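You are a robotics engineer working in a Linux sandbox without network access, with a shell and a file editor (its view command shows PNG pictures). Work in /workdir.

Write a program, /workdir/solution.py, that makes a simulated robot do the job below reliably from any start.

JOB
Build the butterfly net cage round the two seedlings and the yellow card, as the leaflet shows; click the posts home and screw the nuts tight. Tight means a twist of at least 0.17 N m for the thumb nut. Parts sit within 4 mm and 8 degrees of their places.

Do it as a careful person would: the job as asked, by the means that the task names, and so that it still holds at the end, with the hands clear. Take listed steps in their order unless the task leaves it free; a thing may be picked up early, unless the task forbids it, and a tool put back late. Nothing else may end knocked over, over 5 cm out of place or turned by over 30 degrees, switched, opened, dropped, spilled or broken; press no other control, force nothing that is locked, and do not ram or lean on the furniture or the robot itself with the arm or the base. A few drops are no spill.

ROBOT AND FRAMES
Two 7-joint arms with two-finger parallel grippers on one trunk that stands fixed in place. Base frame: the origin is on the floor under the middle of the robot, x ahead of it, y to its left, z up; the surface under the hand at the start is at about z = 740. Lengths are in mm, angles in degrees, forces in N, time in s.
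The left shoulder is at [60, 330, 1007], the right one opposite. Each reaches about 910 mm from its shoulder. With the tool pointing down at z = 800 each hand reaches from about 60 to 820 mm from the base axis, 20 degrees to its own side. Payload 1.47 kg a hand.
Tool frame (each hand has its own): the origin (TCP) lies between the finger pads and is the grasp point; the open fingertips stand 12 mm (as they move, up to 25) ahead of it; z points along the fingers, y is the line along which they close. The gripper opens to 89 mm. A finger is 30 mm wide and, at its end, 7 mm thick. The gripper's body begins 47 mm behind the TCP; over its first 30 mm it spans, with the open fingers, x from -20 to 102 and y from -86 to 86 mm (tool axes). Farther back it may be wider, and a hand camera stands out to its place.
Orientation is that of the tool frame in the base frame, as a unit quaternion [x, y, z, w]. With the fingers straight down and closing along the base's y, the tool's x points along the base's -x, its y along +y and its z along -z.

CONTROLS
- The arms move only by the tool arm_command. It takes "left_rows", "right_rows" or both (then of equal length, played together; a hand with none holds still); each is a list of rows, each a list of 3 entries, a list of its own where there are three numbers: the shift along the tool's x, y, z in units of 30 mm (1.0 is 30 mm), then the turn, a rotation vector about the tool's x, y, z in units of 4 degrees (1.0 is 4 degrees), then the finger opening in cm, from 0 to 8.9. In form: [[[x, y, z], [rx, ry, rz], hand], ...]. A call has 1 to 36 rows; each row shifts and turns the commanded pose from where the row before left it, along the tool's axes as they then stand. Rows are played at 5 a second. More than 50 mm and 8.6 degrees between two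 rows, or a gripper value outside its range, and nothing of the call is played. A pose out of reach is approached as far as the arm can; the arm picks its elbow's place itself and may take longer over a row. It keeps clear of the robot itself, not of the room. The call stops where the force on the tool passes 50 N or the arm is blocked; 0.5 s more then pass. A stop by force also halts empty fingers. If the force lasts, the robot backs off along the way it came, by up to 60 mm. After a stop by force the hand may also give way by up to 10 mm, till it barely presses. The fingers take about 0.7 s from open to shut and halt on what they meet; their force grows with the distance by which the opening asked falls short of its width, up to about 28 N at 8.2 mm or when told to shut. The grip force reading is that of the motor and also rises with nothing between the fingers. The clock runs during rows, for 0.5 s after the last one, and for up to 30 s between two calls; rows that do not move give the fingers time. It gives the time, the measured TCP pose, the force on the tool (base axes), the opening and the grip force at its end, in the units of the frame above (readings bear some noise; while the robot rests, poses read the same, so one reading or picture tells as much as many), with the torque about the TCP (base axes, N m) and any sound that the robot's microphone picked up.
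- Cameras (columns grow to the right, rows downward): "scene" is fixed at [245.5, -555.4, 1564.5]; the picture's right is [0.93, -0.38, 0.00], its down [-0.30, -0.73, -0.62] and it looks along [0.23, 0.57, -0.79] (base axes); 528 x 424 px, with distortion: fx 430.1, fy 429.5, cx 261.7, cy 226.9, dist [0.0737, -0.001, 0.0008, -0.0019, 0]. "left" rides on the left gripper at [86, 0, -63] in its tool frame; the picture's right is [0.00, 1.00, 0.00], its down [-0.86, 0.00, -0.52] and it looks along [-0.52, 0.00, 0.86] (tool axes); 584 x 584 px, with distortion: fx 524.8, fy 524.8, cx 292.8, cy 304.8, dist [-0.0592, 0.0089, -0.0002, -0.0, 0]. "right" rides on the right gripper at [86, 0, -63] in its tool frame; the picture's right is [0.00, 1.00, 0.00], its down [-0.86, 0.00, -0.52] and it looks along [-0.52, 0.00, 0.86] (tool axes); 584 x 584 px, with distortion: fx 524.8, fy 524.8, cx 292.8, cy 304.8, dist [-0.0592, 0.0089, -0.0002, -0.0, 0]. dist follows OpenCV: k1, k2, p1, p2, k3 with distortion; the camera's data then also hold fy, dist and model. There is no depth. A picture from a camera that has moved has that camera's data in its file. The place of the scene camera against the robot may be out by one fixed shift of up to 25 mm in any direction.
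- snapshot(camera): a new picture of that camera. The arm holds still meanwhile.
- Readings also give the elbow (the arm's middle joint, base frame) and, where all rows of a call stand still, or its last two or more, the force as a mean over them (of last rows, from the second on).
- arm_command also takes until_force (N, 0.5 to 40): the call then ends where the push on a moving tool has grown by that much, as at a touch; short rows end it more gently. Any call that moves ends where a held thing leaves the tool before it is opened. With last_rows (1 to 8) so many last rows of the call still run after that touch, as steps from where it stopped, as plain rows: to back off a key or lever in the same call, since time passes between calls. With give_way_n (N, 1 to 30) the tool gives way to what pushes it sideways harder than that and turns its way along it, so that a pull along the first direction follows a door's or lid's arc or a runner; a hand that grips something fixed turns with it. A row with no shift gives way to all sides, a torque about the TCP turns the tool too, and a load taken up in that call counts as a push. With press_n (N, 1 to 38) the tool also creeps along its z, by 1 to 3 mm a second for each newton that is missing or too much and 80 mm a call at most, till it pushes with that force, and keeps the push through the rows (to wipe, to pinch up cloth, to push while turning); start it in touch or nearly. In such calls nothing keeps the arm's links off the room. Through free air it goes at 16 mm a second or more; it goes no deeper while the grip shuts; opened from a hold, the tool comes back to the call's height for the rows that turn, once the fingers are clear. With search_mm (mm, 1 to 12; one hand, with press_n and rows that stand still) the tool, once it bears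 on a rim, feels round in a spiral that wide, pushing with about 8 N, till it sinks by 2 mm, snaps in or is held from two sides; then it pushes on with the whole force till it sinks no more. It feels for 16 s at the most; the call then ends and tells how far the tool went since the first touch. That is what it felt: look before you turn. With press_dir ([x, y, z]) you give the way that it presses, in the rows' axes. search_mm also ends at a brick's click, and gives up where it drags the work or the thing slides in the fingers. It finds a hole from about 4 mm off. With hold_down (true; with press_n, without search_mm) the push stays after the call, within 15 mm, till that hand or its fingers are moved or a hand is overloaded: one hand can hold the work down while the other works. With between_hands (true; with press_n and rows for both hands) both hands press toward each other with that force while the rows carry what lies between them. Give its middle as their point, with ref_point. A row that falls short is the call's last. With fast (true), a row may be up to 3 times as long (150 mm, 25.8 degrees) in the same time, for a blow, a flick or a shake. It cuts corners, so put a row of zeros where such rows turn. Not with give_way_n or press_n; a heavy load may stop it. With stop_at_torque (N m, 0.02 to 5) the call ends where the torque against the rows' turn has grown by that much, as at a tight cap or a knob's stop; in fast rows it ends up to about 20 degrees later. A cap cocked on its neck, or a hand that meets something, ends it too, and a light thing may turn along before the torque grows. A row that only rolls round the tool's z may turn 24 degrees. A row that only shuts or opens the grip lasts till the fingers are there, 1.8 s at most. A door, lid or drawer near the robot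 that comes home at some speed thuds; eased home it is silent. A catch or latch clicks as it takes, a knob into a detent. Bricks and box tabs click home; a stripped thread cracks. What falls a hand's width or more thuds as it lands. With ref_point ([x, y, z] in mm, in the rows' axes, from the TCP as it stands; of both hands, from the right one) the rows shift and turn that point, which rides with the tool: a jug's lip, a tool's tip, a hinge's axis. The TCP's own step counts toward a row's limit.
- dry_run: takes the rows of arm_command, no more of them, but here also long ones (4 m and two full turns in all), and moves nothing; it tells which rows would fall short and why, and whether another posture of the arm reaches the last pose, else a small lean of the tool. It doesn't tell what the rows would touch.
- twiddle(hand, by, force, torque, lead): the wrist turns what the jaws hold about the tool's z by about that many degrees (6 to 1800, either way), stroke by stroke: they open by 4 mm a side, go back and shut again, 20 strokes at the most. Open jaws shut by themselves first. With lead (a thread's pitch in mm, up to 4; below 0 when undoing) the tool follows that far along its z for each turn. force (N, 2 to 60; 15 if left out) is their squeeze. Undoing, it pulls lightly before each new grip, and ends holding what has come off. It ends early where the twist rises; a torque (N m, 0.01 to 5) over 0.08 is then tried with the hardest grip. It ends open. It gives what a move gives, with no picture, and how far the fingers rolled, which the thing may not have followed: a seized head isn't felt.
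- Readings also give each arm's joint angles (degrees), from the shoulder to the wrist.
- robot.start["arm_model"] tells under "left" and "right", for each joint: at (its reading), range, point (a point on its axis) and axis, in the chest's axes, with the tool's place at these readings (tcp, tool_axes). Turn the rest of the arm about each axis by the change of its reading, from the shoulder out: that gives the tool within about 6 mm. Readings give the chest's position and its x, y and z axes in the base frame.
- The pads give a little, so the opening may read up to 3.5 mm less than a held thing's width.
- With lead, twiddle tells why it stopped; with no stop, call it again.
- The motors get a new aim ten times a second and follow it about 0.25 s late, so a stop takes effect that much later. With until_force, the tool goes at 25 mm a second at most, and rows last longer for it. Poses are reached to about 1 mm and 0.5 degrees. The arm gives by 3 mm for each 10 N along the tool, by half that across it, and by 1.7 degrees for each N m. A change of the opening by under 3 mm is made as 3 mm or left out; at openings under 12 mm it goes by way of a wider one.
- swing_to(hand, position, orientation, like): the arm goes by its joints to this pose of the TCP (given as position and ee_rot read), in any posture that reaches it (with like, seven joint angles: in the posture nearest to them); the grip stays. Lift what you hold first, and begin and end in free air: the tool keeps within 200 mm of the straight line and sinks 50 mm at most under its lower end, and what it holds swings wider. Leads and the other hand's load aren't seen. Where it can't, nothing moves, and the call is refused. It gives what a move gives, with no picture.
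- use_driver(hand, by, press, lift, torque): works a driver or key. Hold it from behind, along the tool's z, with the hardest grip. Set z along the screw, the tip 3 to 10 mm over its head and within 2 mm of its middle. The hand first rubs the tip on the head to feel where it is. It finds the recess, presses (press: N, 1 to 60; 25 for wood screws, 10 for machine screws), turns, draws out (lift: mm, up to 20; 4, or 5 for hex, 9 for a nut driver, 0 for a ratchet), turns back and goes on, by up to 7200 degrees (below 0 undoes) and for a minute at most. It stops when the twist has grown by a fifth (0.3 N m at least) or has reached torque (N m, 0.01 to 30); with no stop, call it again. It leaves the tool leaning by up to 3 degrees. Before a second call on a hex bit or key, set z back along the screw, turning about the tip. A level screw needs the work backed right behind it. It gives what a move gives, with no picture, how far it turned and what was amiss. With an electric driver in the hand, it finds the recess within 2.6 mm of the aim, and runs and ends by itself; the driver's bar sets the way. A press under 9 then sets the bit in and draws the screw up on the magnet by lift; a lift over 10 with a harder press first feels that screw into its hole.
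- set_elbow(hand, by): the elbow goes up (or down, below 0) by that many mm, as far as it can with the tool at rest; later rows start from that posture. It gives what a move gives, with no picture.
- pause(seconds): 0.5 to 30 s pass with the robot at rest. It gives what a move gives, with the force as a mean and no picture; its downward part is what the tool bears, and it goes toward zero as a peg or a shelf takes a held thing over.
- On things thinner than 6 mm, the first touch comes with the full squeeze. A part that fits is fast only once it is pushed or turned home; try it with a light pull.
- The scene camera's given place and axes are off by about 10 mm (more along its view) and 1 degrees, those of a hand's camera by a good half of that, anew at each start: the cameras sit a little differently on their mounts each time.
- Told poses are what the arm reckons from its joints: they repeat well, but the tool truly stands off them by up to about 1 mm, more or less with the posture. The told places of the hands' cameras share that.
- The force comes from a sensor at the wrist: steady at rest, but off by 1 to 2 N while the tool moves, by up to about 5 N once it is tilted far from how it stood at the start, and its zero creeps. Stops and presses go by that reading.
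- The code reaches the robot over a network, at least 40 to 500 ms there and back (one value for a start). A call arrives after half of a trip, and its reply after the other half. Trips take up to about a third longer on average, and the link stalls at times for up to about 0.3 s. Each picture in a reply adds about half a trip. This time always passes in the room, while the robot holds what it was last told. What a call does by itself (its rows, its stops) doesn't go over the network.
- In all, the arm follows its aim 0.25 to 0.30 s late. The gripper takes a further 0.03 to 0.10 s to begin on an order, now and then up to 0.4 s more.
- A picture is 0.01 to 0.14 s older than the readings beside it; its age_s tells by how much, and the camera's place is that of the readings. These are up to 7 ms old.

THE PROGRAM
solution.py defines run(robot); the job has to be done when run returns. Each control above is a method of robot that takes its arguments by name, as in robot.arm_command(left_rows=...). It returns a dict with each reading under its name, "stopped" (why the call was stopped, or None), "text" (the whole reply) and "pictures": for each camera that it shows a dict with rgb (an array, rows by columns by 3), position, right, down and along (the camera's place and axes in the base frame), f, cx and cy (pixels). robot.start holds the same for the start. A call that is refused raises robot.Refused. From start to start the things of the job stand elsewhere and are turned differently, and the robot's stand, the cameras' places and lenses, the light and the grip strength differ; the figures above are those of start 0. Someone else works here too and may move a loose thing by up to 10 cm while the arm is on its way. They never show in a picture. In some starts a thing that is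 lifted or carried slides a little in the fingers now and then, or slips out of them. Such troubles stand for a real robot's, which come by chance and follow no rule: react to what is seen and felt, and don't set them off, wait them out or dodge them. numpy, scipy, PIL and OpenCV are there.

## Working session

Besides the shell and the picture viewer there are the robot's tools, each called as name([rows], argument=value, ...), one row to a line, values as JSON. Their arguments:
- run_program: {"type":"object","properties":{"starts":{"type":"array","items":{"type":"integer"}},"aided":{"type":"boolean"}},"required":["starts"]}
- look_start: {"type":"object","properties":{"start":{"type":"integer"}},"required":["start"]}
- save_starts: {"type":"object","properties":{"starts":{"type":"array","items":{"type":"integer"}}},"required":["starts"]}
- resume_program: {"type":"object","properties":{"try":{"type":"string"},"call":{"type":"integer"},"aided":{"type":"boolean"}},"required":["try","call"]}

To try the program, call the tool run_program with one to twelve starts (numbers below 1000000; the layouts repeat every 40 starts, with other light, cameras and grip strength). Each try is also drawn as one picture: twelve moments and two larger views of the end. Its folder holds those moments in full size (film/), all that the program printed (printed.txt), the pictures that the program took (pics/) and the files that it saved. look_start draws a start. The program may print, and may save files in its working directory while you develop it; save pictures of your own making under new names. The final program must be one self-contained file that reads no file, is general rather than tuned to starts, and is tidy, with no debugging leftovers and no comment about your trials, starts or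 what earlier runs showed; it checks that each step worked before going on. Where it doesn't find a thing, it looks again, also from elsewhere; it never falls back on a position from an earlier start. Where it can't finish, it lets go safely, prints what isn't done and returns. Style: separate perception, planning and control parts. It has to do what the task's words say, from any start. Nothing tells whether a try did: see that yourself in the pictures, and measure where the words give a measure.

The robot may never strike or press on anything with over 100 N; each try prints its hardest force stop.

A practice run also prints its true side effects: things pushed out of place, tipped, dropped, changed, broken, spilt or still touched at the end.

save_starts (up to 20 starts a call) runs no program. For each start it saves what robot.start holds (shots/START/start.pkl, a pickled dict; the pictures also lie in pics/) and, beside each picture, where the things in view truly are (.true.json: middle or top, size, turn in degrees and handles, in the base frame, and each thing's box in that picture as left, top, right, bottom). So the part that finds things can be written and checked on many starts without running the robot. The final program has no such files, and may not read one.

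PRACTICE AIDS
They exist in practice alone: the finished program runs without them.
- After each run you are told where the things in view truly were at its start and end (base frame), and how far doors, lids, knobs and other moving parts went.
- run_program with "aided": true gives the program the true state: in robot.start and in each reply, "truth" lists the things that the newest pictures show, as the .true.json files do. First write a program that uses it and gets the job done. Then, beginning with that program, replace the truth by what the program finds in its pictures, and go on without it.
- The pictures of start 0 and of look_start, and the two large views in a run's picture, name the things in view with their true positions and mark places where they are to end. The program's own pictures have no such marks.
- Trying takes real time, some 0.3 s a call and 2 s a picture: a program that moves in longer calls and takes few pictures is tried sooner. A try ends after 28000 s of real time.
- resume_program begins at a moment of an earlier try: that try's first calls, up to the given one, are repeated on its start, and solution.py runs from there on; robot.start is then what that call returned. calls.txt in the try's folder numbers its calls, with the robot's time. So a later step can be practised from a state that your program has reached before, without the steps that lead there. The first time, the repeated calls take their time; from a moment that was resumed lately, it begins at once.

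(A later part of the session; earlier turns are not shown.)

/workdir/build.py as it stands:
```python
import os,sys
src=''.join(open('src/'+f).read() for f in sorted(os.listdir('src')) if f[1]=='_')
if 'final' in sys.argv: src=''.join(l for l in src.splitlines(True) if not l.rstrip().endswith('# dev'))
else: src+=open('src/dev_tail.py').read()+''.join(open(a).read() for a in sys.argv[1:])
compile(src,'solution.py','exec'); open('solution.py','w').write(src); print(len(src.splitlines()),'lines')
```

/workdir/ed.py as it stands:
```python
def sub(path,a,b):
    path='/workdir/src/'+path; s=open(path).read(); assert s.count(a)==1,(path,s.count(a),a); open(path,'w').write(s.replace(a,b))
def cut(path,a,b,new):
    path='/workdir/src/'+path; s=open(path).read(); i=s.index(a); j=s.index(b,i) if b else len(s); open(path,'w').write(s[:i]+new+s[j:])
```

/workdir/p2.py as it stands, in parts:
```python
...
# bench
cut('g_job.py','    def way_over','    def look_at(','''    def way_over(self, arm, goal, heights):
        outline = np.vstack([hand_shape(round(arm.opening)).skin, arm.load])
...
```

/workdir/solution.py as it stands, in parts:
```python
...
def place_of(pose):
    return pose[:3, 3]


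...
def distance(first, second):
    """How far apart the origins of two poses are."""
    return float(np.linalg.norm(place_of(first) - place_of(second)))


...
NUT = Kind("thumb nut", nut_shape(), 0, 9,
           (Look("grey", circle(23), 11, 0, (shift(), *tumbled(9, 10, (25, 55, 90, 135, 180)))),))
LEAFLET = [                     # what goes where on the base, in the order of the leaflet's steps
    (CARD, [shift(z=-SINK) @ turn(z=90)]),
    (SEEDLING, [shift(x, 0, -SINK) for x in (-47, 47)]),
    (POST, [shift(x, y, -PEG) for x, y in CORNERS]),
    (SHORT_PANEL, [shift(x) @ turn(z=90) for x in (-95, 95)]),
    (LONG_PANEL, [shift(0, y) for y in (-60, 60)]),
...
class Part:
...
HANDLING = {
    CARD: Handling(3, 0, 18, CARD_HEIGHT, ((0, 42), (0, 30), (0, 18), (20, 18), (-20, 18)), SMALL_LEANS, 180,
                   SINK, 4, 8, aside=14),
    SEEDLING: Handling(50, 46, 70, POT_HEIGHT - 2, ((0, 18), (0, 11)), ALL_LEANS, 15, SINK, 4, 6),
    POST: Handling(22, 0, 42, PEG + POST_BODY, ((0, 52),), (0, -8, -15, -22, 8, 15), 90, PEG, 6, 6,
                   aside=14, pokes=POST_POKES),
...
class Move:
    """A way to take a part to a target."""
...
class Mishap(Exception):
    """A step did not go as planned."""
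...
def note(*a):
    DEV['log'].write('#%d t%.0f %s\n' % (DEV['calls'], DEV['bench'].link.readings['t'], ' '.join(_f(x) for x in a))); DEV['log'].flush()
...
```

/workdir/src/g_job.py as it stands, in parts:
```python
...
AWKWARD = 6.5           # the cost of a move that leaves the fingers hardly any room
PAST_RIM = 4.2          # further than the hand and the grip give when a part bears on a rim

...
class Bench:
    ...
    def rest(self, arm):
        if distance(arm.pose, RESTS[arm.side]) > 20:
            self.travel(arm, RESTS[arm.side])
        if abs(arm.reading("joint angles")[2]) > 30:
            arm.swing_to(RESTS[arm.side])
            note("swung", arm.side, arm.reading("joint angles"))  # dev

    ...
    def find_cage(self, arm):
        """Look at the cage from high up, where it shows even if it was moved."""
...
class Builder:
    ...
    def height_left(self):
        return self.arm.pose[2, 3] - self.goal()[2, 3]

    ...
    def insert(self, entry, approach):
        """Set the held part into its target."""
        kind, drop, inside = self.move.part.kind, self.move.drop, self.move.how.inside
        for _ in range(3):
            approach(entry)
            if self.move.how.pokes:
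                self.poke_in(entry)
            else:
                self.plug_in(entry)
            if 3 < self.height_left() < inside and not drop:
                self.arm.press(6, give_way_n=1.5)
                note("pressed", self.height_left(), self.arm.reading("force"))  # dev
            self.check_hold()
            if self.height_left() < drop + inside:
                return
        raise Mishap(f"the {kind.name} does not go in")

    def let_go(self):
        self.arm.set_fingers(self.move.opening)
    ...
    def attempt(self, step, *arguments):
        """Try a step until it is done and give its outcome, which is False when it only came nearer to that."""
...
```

```bash
cd /workdir && diff src_bak10/d_mgfallen.py src/d_mgfallen.py; diff src_bak10/d_mfind.py src/d_mfind.py; diff src_bak10/c_0scene.py src/c_0scene.py; diff src_bak10/d_nheld.py src/d_nheld.py; cat t75.py | head -40
```

```text
97c97
<         return np.mean((scene.depths(points) > 0) | buried) < 0.25
---
>         return np.mean((depths(points, scene.parts()) > 0) | buried) < 0.25
107c107
<                 if fit.share > 0.6 and fit.matched > 20 and scene.depths(apply(part.pose, kind.shape.skin)).max() < 1.5:
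---
>                 if fit.share > 0.6 and fit.matched > 20 and scene.has_room_for(part):
27a28,37
> def depths(points, things):
>     """How deep points lie in any of some shapes at their poses."""
>     deepest = np.full(len(points), -np.inf)
>     for shape, pose in things:
>         local = apply(inverse(pose), points)
>         for planes in (solid.planes for solid in shape.solids if solid.tint):
>             deepest = np.maximum(deepest, -np.max(local @ planes[:, :3].T + planes[:, 3], 1))
>     return deepest
> 
> 
78,85c88,97
<     def depths(self, points):
<         """How deep points lie in known parts."""
<         depths = np.full(len(points), -np.inf)
<         for shape, pose in replace(self, holders=[]).things()[1:]:
<             local = apply(inverse(pose), points)
<             for planes in (solid.planes for solid in shape.solids if solid.tint):
<                 depths = np.maximum(depths, -np.max(local @ planes[:, :3].T + planes[:, 3], 1))
<         return depths
---
>     def emptied(self, seat):
>         return replace(self, built=[entry for entry in self.built if entry[1] is not seat])
> 
>     def parts(self):
>         return replace(self, holders=[]).things()[1:]
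> 
>     def has_room_for(self, part):
>         """Whether a part could be where it seems to be. An empty holder looks much like a nut."""
>         return (depths(apply(part.pose, part.kind.shape.skin), self.parts()).max() < 1.5
>                 and (bool(part.kind.holder) or depths(part.middle[None], self.holders)[0] < -3))
54c54
<     around = replace(scene, built=[entry for entry in scene.built if entry[1] is not seat]).things()
---
>     around = scene.emptied(seat).things()
60a61,69
> 
> 
> def find_perched(seat, views, scene):
>     """The nut that hangs askew on the tip of a seat's stud, or None."""
>     nut = Part(NUT, scene.base @ seat @ shift(z=STUD - ROOF_PLATE))
>     askew = [nut.pose @ pose for pose in tumbled(2, 0, (15, 25, 35, 50))]
>     nut.pose, fit = best_pose(nut, views, scene.emptied(seat), [scene.base @ seat @ shift(z=4), *askew], 3)
>     note("perched", fit, tilt_of(nut.pose), place_of(inverse(scene.base @ seat) @ nut.pose))  # dev
>     return nut if fit.share > 0.6 and tilt_of(nut.pose) > 10 else None
from rv import *
import kv,pl,time
from multiprocessing import Pool
S,eyes=state('067_start401')
L=dict(LEAFLET); sp=sorted(L[SHORT_PANEL],key=lambda s:-(S.base@s)[1,3])
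S.loose=[p for p in S.loose if p.kind in (LONG_PANEL,ROOF)]; S.built=[(k,s) for k,ss in LEAFLET[:3] for s in ss]+[(SHORT_PANEL,sp[0])]
P=pickle.load(open('p401.pkl','rb')); seat=sp[1]
def show(m): return '%.1f %s %s z%s y%s h%.0f off%s d%s sc%s w%s'%(m.cost,m.side,place_of(m.pick).round(),m.pick[:3,2],m.pick[:3,1],m.how.height,m.how.offsets[0],m.how.depth,m.how.scoop,m.how.wide)
def f(a):
    pose=a[1]; part=Part(SHORT_PANEL,pose); sc=replace(S,loose=S.loose+[part])
    ms=moves_to_seat(sc,[part],seat); im=list(itertools.islice(interim_moves(sc,part,lambda s,p:moves_to_seat(s,[p],seat)),2))
    return '%s direct %d %s\n     interim %s'%(a[0],len(ms),[show(m) for m in ms[:1]],[show(m) for m in im[:1]])
if __name__=='__main__':
    jobs=[(k,P[k]) for k in ('510','544','615','710')]+[(str(o),shift(*o)@P['510']) for o in ((-15,0),(-25,0),(-35,0),(-20,20),(0,25),(0,35),(0,-25),(0,-35),(-20,-20))]
    t=time.time()
    for r in Pool(4).map(f,jobs): print(r)
    print(time.time()-t)
```

```bash
cd /workdir && cat > /tmp/e1.py <<'EOF'
from ed import sub
sub('g_job.py','''            if self.height_left() < drop + inside:
                return
        raise Mishap(f"the {kind.name} does not go in")
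''','''            if self.height_left() < drop + inside:
                return
        if self.height_left() > entry - GUIDED:
            raise Mishap(f"the {kind.name} does not go in")
''')
sub('g_job.py','''PAST_RIM = 4.2 ''','''GUIDED = 55             # so deep in its slots, a panel slides the rest of the way by itself
PAST_RIM = 4.2 ''')
EOF
cp /tmp/e1.py e1.py && python3 e1.py && rm e1.py && cat > x_r409.py <<'EOF'
def body(bench, builder):
    S = bench.scene; L = dict(LEAFLET)
    S.loose = []
    S.built = [(k, s) for k, ss in LEAFLET for s in ss]
    seat = min(L[NUT], key=lambda s: np.linalg.norm(place_of(S.base @ s)[:2] - [504, 129]))
    arm = min(bench.arms.values(), key=lambda a: distance(a.pose, S.base @ seat))
    note("arm", arm.side, place_of(arm.pose), place_of(S.base @ seat), arm.opening)
    builder.move = Move(0, arm.side, Part(NUT, S.base @ seat), HANDLING[NUT], np.eye(4), np.eye(4), seat, 0, 40)
    bench.find_cage(arm)
    builder.attempt(builder.complete_seat, NUT, seat)
    print("seated", builder.unseen)
    for a in bench.arms.values(): bench.rest(a)
EOF
python3 mkres.py 067_start409 999 x_r409.py; grep -n "GUIDED" solution.py
```

```text
2690 lines
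state 85 thumb nut
1921:GUIDED = 55             # so deep in its slots, a panel slides the rest of the way by itself
2373:        if self.height_left() > entry - GUIDED:
```

resume_program(try="066_start409", call=1176)

```text
start 409: the program ran to its end; ended at 2780 s after 384 calls; force stops 2, the hardest at 68 N; side effects: none; picture: runs/069_start409/film.png
truly, at the start (base frame, mm): yellow pest card middle [539.0, -335.0, 789.0], turned -90.0 degrees; cauliflower seedling middle [445.0, 63.0, 794.0], turned 90.0 degrees; cauliflower seedling middle [459.0, 263.0, 794.0], turned 46.0 degrees; long net panel middle [679.0, -240.0, 799.0], turned -90.0 degrees; long net panel middle [624.0, -240.0, 799.0], turned -90.0 degrees; short net panel middle [569.0, -205.0, 799.0], turned -90.0 degrees; short net panel middle [514.0, -205.0, 799.0], turned -90.0 degrees; net roof middle [629.0, 305.0, 771.0], turned -90.0 degrees; corner post middle [429.0, -140.0, 814.0], turned -90.0 degrees; corner post middle [429.0, -205.0, 814.0], turned -90.0 degrees; corner post middle [429.0, -270.0, 814.0], turned -90.0 degrees; corner post middle [429.0, -335.0, 814.0], turned -90.0 degrees; thumb nut middle [688.0, 89.0, 757.0], turned -135.0 degrees; thumb nut middle [412.0, 331.0, 757.0], turned 28.0 degrees; thumb nut middle [345.0, 57.0, 752.0], turned -95.0 degrees; thumb nut middle [436.0, 446.0, 757.0], turned -23.0 degrees
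truly, at the end (base frame, mm): yellow pest card middle [560.0, 27.0, 794.0], turned -3.0 degrees; cauliflower seedling middle [557.0, -17.0, 799.0], turned 57.0 degrees; cauliflower seedling middle [563.0, 77.0, 799.0], turned 58.0 degrees; long net panel middle [500.0, 33.0, 817.0], turned -93.0 degrees; long net panel middle [620.0, 27.0, 817.0], turned -93.0 degrees; short net panel middle [566.0, 125.0, 817.0], turned 177.0 degrees; short net panel middle [554.0, -64.0, 817.0], turned 177.0 degrees; net roof middle [562.0, 30.0, 881.0], turned -93.0 degrees; corner post middle [626.0, 121.0, 820.0], turned -3.0 degrees; corner post middle [615.0, -68.0, 820.0], turned -93.0 degrees; corner post middle [495.0, -62.0, 820.0], turned -93.0 degrees; corner post middle [506.0, 128.0, 820.0], turned -3.0 degrees; thumb nut middle [615.0, -68.0, 880.0], turned 156.0 degrees; thumb nut middle [626.0, 121.0, 880.0], turned 15.0 degrees; thumb nut middle [506.0, 128.0, 880.0], turned 148.0 degrees; thumb nut middle [495.0, -62.0, 880.0], turned -153.0 degrees
Trying again: the thumb nut has not stayed in its seat.
Trying again: the right arm did not get there: stopped in row 8 (right hand): the held thing left the tool; the commanded pose is now the measured one.
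seated []
```

```bash
cd /workdir; cut -c1-170 runs/069_start409/log.txt
```

```text
#0 t2024 arm right [503.6 134.1 897. ] [503.7 126.  870.8] 40.00
#7 t2034 cage [0.95 0.92/266] [-0.3  1.2  0.9] -0.93
#12 t2040 cage [0.90 0.84/138] [-0.1  0.1  0.3] 0.07
#12 t2040 seated thumb nut [0.37 0.32/16] [2.8 0.8 2.3] [-0.1  0.5 -0. ]
#17 t2044 cage [0.86 0.78/133] [ 0.  -0.2 -0.2] -0.09
#17 t2044 seated thumb nut [0.26 0.14/10] [ 2.2  0.9 -0.5] [-0.2  0.6 -0. ]
#27 t2060 perched [0.95 0.86/83] 34.51 [-1.4  0.9  8.1]
#27 t2060 found thumb nut [504.  131.9 887.2] 35
#27 t2060 MISHAP the thumb nut has not stayed in its seat
#29 t2067 take thumb nut left 0.20 [504.  142.8 903.1] 89.95 [-34.5   0.    0. ] 9.50 6.50 0.00 25 0.01
#40 t2109 examined twice thumb nut [0.97 0.92/80] [-0.5  1.2 -1.5] 34.23
#48 t2129 gripped 23.20 [-0.2  0.4 -1.3] [ 0.3  0.1 -0.5] [   3.    4.    8.  128.   45.   50. -110.]
#53 t2134 held [0.85 0.69/24] [ 0.5  0.  -0.5] [ 0.   0.1 -0. ] 23.20
#58 t2142 lowered -0.05 [-1.5  0.5  3.2] [ 0.7 -1.  -0.1]
#62 t2158 take thumb nut right -0.10 [404.   -9.  777.1] -108.00 [-0.  0.  0.]
#67 t2167 examined thumb nut [0.93 0.83/41] [ 0.4 -3.3  0. ] [0. 0. 0.]
#81 t2189 gripped 24.80 [ 1.7 -0.2  0.7] [ 0.2 -0.5 -0.6] [ 23.  19.  19. 129. -12.  34. -20.]
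#84 t2193    reply arm_command thud stopped in row 8 (right hand): the held thing left the tool; the commanded pose is now the measured one
#84 t2193 short right [ 22.6  17.8  23.7 102.5  -7.6  61.6 -31.4] [ 177.1 -259.  1271. ] [504.7 114.1 928.1] 84.36
#84 t2193 MISHAP the right arm did not get there: stopped in row 8 (right hand): the held thing left the tool; the commanded pose is now the measured one
#107 t2227 looked round [453.1  47.2 768.8] 4 None
#117 t2248 examined twice thumb nut [0.46 0.36/39] [17.9 -1.5 -5.2] 50.79
#137 t2274 looked round [390.  125.2 768.8] 4 None
#137 t2274 found thumb nut [451.6  47.  761. ] 91
#139 t2282 take thumb nut right 7.10 [447.4  41.6 783.6] -128.27 [ 34.8 -27.4   0. ] 9.50 6.50 0.00 25 89.99
#150 t2330 examined twice thumb nut [0.84 0.77/70] [-0.1 -1.   0.3] 89.75
#163 t2348 gripped 23.20 [1.  0.3 0.2] [0.1 0.7 0.9] [  59.   23.  -14.  126.  153.   16. -154.]
#168 t2354 held [0.78 0.27/21] [ 0.1 -0.  -0.5] [ 0.   0.9 -0. ] 23.20
#173 t2362 lowered 1.57 [1.7 0.6 0.3] [ 0.3 -0.   1.6]
#177 t2390 take thumb nut left 1.90 [394.5 134.6 777.2] 90.00 [-60.   0.   0.] 9.50 6.50 0.00 25 0.01
#187 t2407 examined twice thumb nut [0.88 0.77/73] [-0.1  0.7  0.3] 90.16
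#197 t2426 gripped 23.20 [-0.3  0.6 -1.6] [-0.2 -0.4 -0.2] [ -19.   19.   22.  146.   80.   54. -160.]
#202 t2433 held [0.94 0.54/24] [ 0.2 -0.  -0.3] [-0. -0.  0.] 23.20
#205 t2437 lowered 6.46 [-1.9  0.6  2.1] [-0.3 -0.3  6.5]
#209 t2452 take thumb nut right -0.10 [404.   -9.  777.1] -108.00 [-0.  0.  0.]
#215 t2463 examined thumb nut [0.90 0.77/40] [-0.9 -2.5  0. ] [0. 0. 0.]
#227 t2483 gripped 24.80 [1.4 0.3 0.2] [-0.3  0.5  0.6] [ 27.  19.  15. 129.  -9.  33. -23.]
#232 t2489 held [0.75 0.62/24] [-0.1 -0.1 -0.3] [-0.  -0.3 -0. ] 24.80
#232 t2489 cage [0.54 0.46/42] [0.5 2.  1.2] -0.07
#237 t2497 cage [0.91 0.89/246] [0.2 0.  0.1] 0.03
#241 t2503 held [0.77 0.67/25] [-0.6 -0.1 -0.7] [-0.  -0.1 -0. ] 24.80
#241 t2503 cage [0.63 0.55/49] [0.2 1.8 1.1] -0.17
#249 t2515 lowered 7.50 [1.8 0.4 0.5] [ 0.2 -0.2  7.5]
#250 t2519    reply arm_command None stopped in row 2 (right hand): it sank and bears again, or is held from two sides; the commanded pose is now the measured one
#250 t2519 searched -4.80 [-0.6  0.6 -4.8]
#258 t2530 cage [0.93 0.88/193] [-1.1 -6.1 -1.2] -1.20
#258 t2530 seated thumb nut [0.60 0.51/27] [ 0.4  0.6 -1.7] [-0.2  0.1  0. ]
#266 t2549 cage [0.72 0.63/95] [0.3 3.2 0.4] 0.22
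#266 t2549 tighten left 144 -127.85 [-0.  0.  0.]
#283 t2581 gauged [-1. -2. -2. -2. -2. -2. -2. -2. -2. -3. -2. -2.]
#291 t2596 stroke 144.42 -2 [-1.3 -3.3 -1.2] 25.50 []
#300 t2613 stroke 144.10 -1 [-4.1 -0.5  0.8] 24.50 []
#305 t2626 stroke 143.94 -2 [-0.4  3.4 -1.1] 24.80 []
#309 t2637 stroke 144.10 -2 [ 0.2  2.5 -0.9] 24.80 []
#318 t2653 stroke 143.77 -3 [ 0.1  2.9 -0.9] 23.20 []
#327 t2671 stroke 144.10 -3 [-1.4 -0.6 -1. ] 23.20 []
#331 t2682 stroke 143.77 -3 [-1.2 -0.4 -1.3] 24.50 []
#338 t2699 stroke 143.94 -3 [-1.2  3.2  0.7] 24.80 []
#344 t2714 stroke 143.94 -3 [ 0.   2.3 -1.1] 24.80 []
#348 t2725 stroke 144.42 -4 [ 0.6  2.4 -1.3] 24.00 []
#357 t2743 stroke 144.10 -3 [-2.4  0.7  1.2] 23.20 []
#366 t2756    reply arm_command None stopped in row 3 (left hand): the torque grew by the amount asked; the commanded pose is now the measured one
#379 t2772 stroke 61.67 -4 [-1.2  0.1 -1.5] 23.20 [ 5.  6.  6.  7. 10. 15. 14. 15. 12. 21. 23. 25. 26.]
#380 t2773    open -2
#380 t2773 tight True 0.23
```

View /workdir/runs/069_start409/film.png

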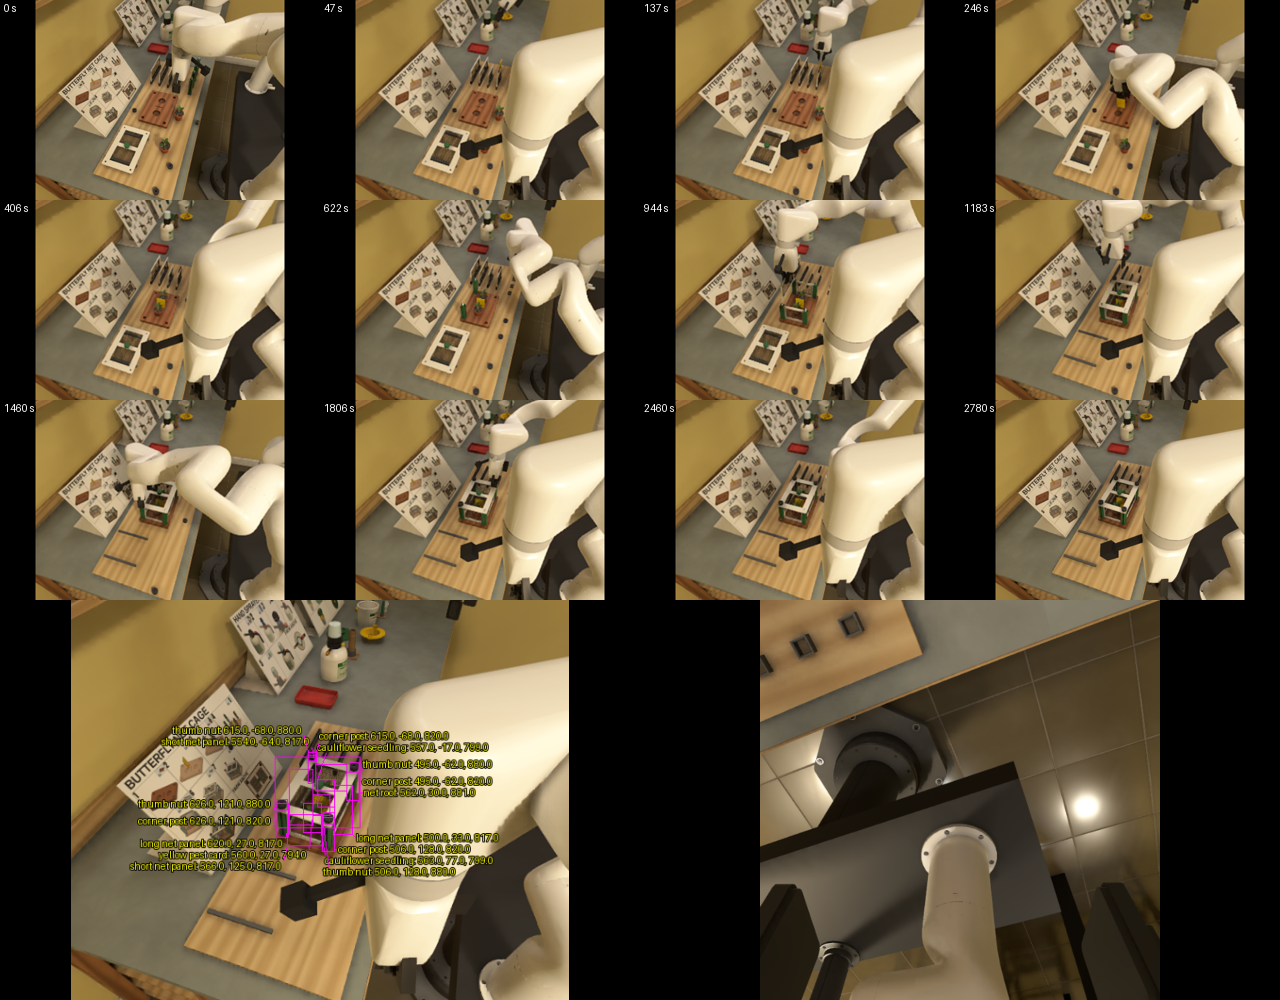

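```bash
cd /workdir && python3 build.py final && awk 'length>120' solution.py | wc -l; grep -n "note(\|keep(\|LAST\|trace_call\|# dev\|pickle\|open(\|truth\|DEV" solution.py; python3 -m pyflakes solution.py 2>&1 | head; python3 - <<'EOF'
import ast,re,collections
src=open('/workdir/solution.py').read()
t=ast.parse(src)
names=[n.name for n in ast.walk(t) if isinstance(n,(ast.FunctionDef,ast.ClassDef))]
for n in t.body:
    if isinstance(n,ast.Assign):
        for x in n.targets:
            names+= [y.id for y in ast.walk(x) if isinstance(y,ast.Name)]
print([n for n in set(names) if len(re.findall(r'\b'+re.escape(n)+r'\b',src))<2])
import builtins,symtable
g=set(dir(builtins))
import importlib.util
spec=importlib.util.spec_from_file_location('s','/workdir/solution.py'); import sys; m=importlib.util.module_from_spec(spec); sys.modules['s']=m; spec.loader.exec_module(m)
g|=set(vars(m))
def walk(tb):
    for s in tb.get_symbols():
        if s.is_global() and s.is_referenced() and s.get_name() not in g: print('undefined',tb.get_name(),s.get_name())
    for c in tb.get_children(): walk(c)
walk(symtable.symtable(src,'solution.py','exec'))
EOF
cp solution.py sol_070.py; sed -n 1,40p solution.py
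```

```text
2575 lines
0
621:    def _keep(self, key, make):
631:        return self._keep(TINTS[tint], lambda: TINTS[tint](*cv2.split(self.colours())))
634:        return self._keep(MARKS[mark],
python3.13: No module named pyflakes
[]
undefined top x
undefined top y
undefined top flip
undefined top roll
undefined top z
undefined top yaw
undefined top by
undefined top kind
undefined top seats
"""Build the butterfly net cage round the two seedlings and the yellow card.

The file has six parts: geometry, the kit (shapes and seats), perception (hand cameras),
planning (grasps and paths), control (arms) and the job (the leaflet's steps).
Lengths are in mm, angles in degrees, forces in N. A pose is a 4 x 4 matrix.
"""
import itertools
from contextlib import suppress
from dataclasses import dataclass, field, replace
from functools import cached_property, lru_cache

import cv2
import numpy as np
from scipy import ndimage
from scipy.spatial.transform import Rotation


# ======================================================================================
# Geometry
# ======================================================================================

UP = np.array([0.0, 0.0, 1.0])
TOOL_DOWN = np.diag([-1.0, 1.0, -1.0, 1.0])


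def shift(x=0.0, y=0.0, z=0.0):
    pose = np.eye(4)
    pose[:3, 3] = x, y, z
    return pose


def turn(x=0.0, y=0.0, z=0.0):
    """The pose of a turn about the origin, given as a rotation vector."""
    pose = np.eye(4)
    pose[:3, :3] = cv2.Rodrigues(np.radians(np.array([x, y, z], float)))[0]
    return pose


def inverse(pose):
    result = np.eye(4)
```

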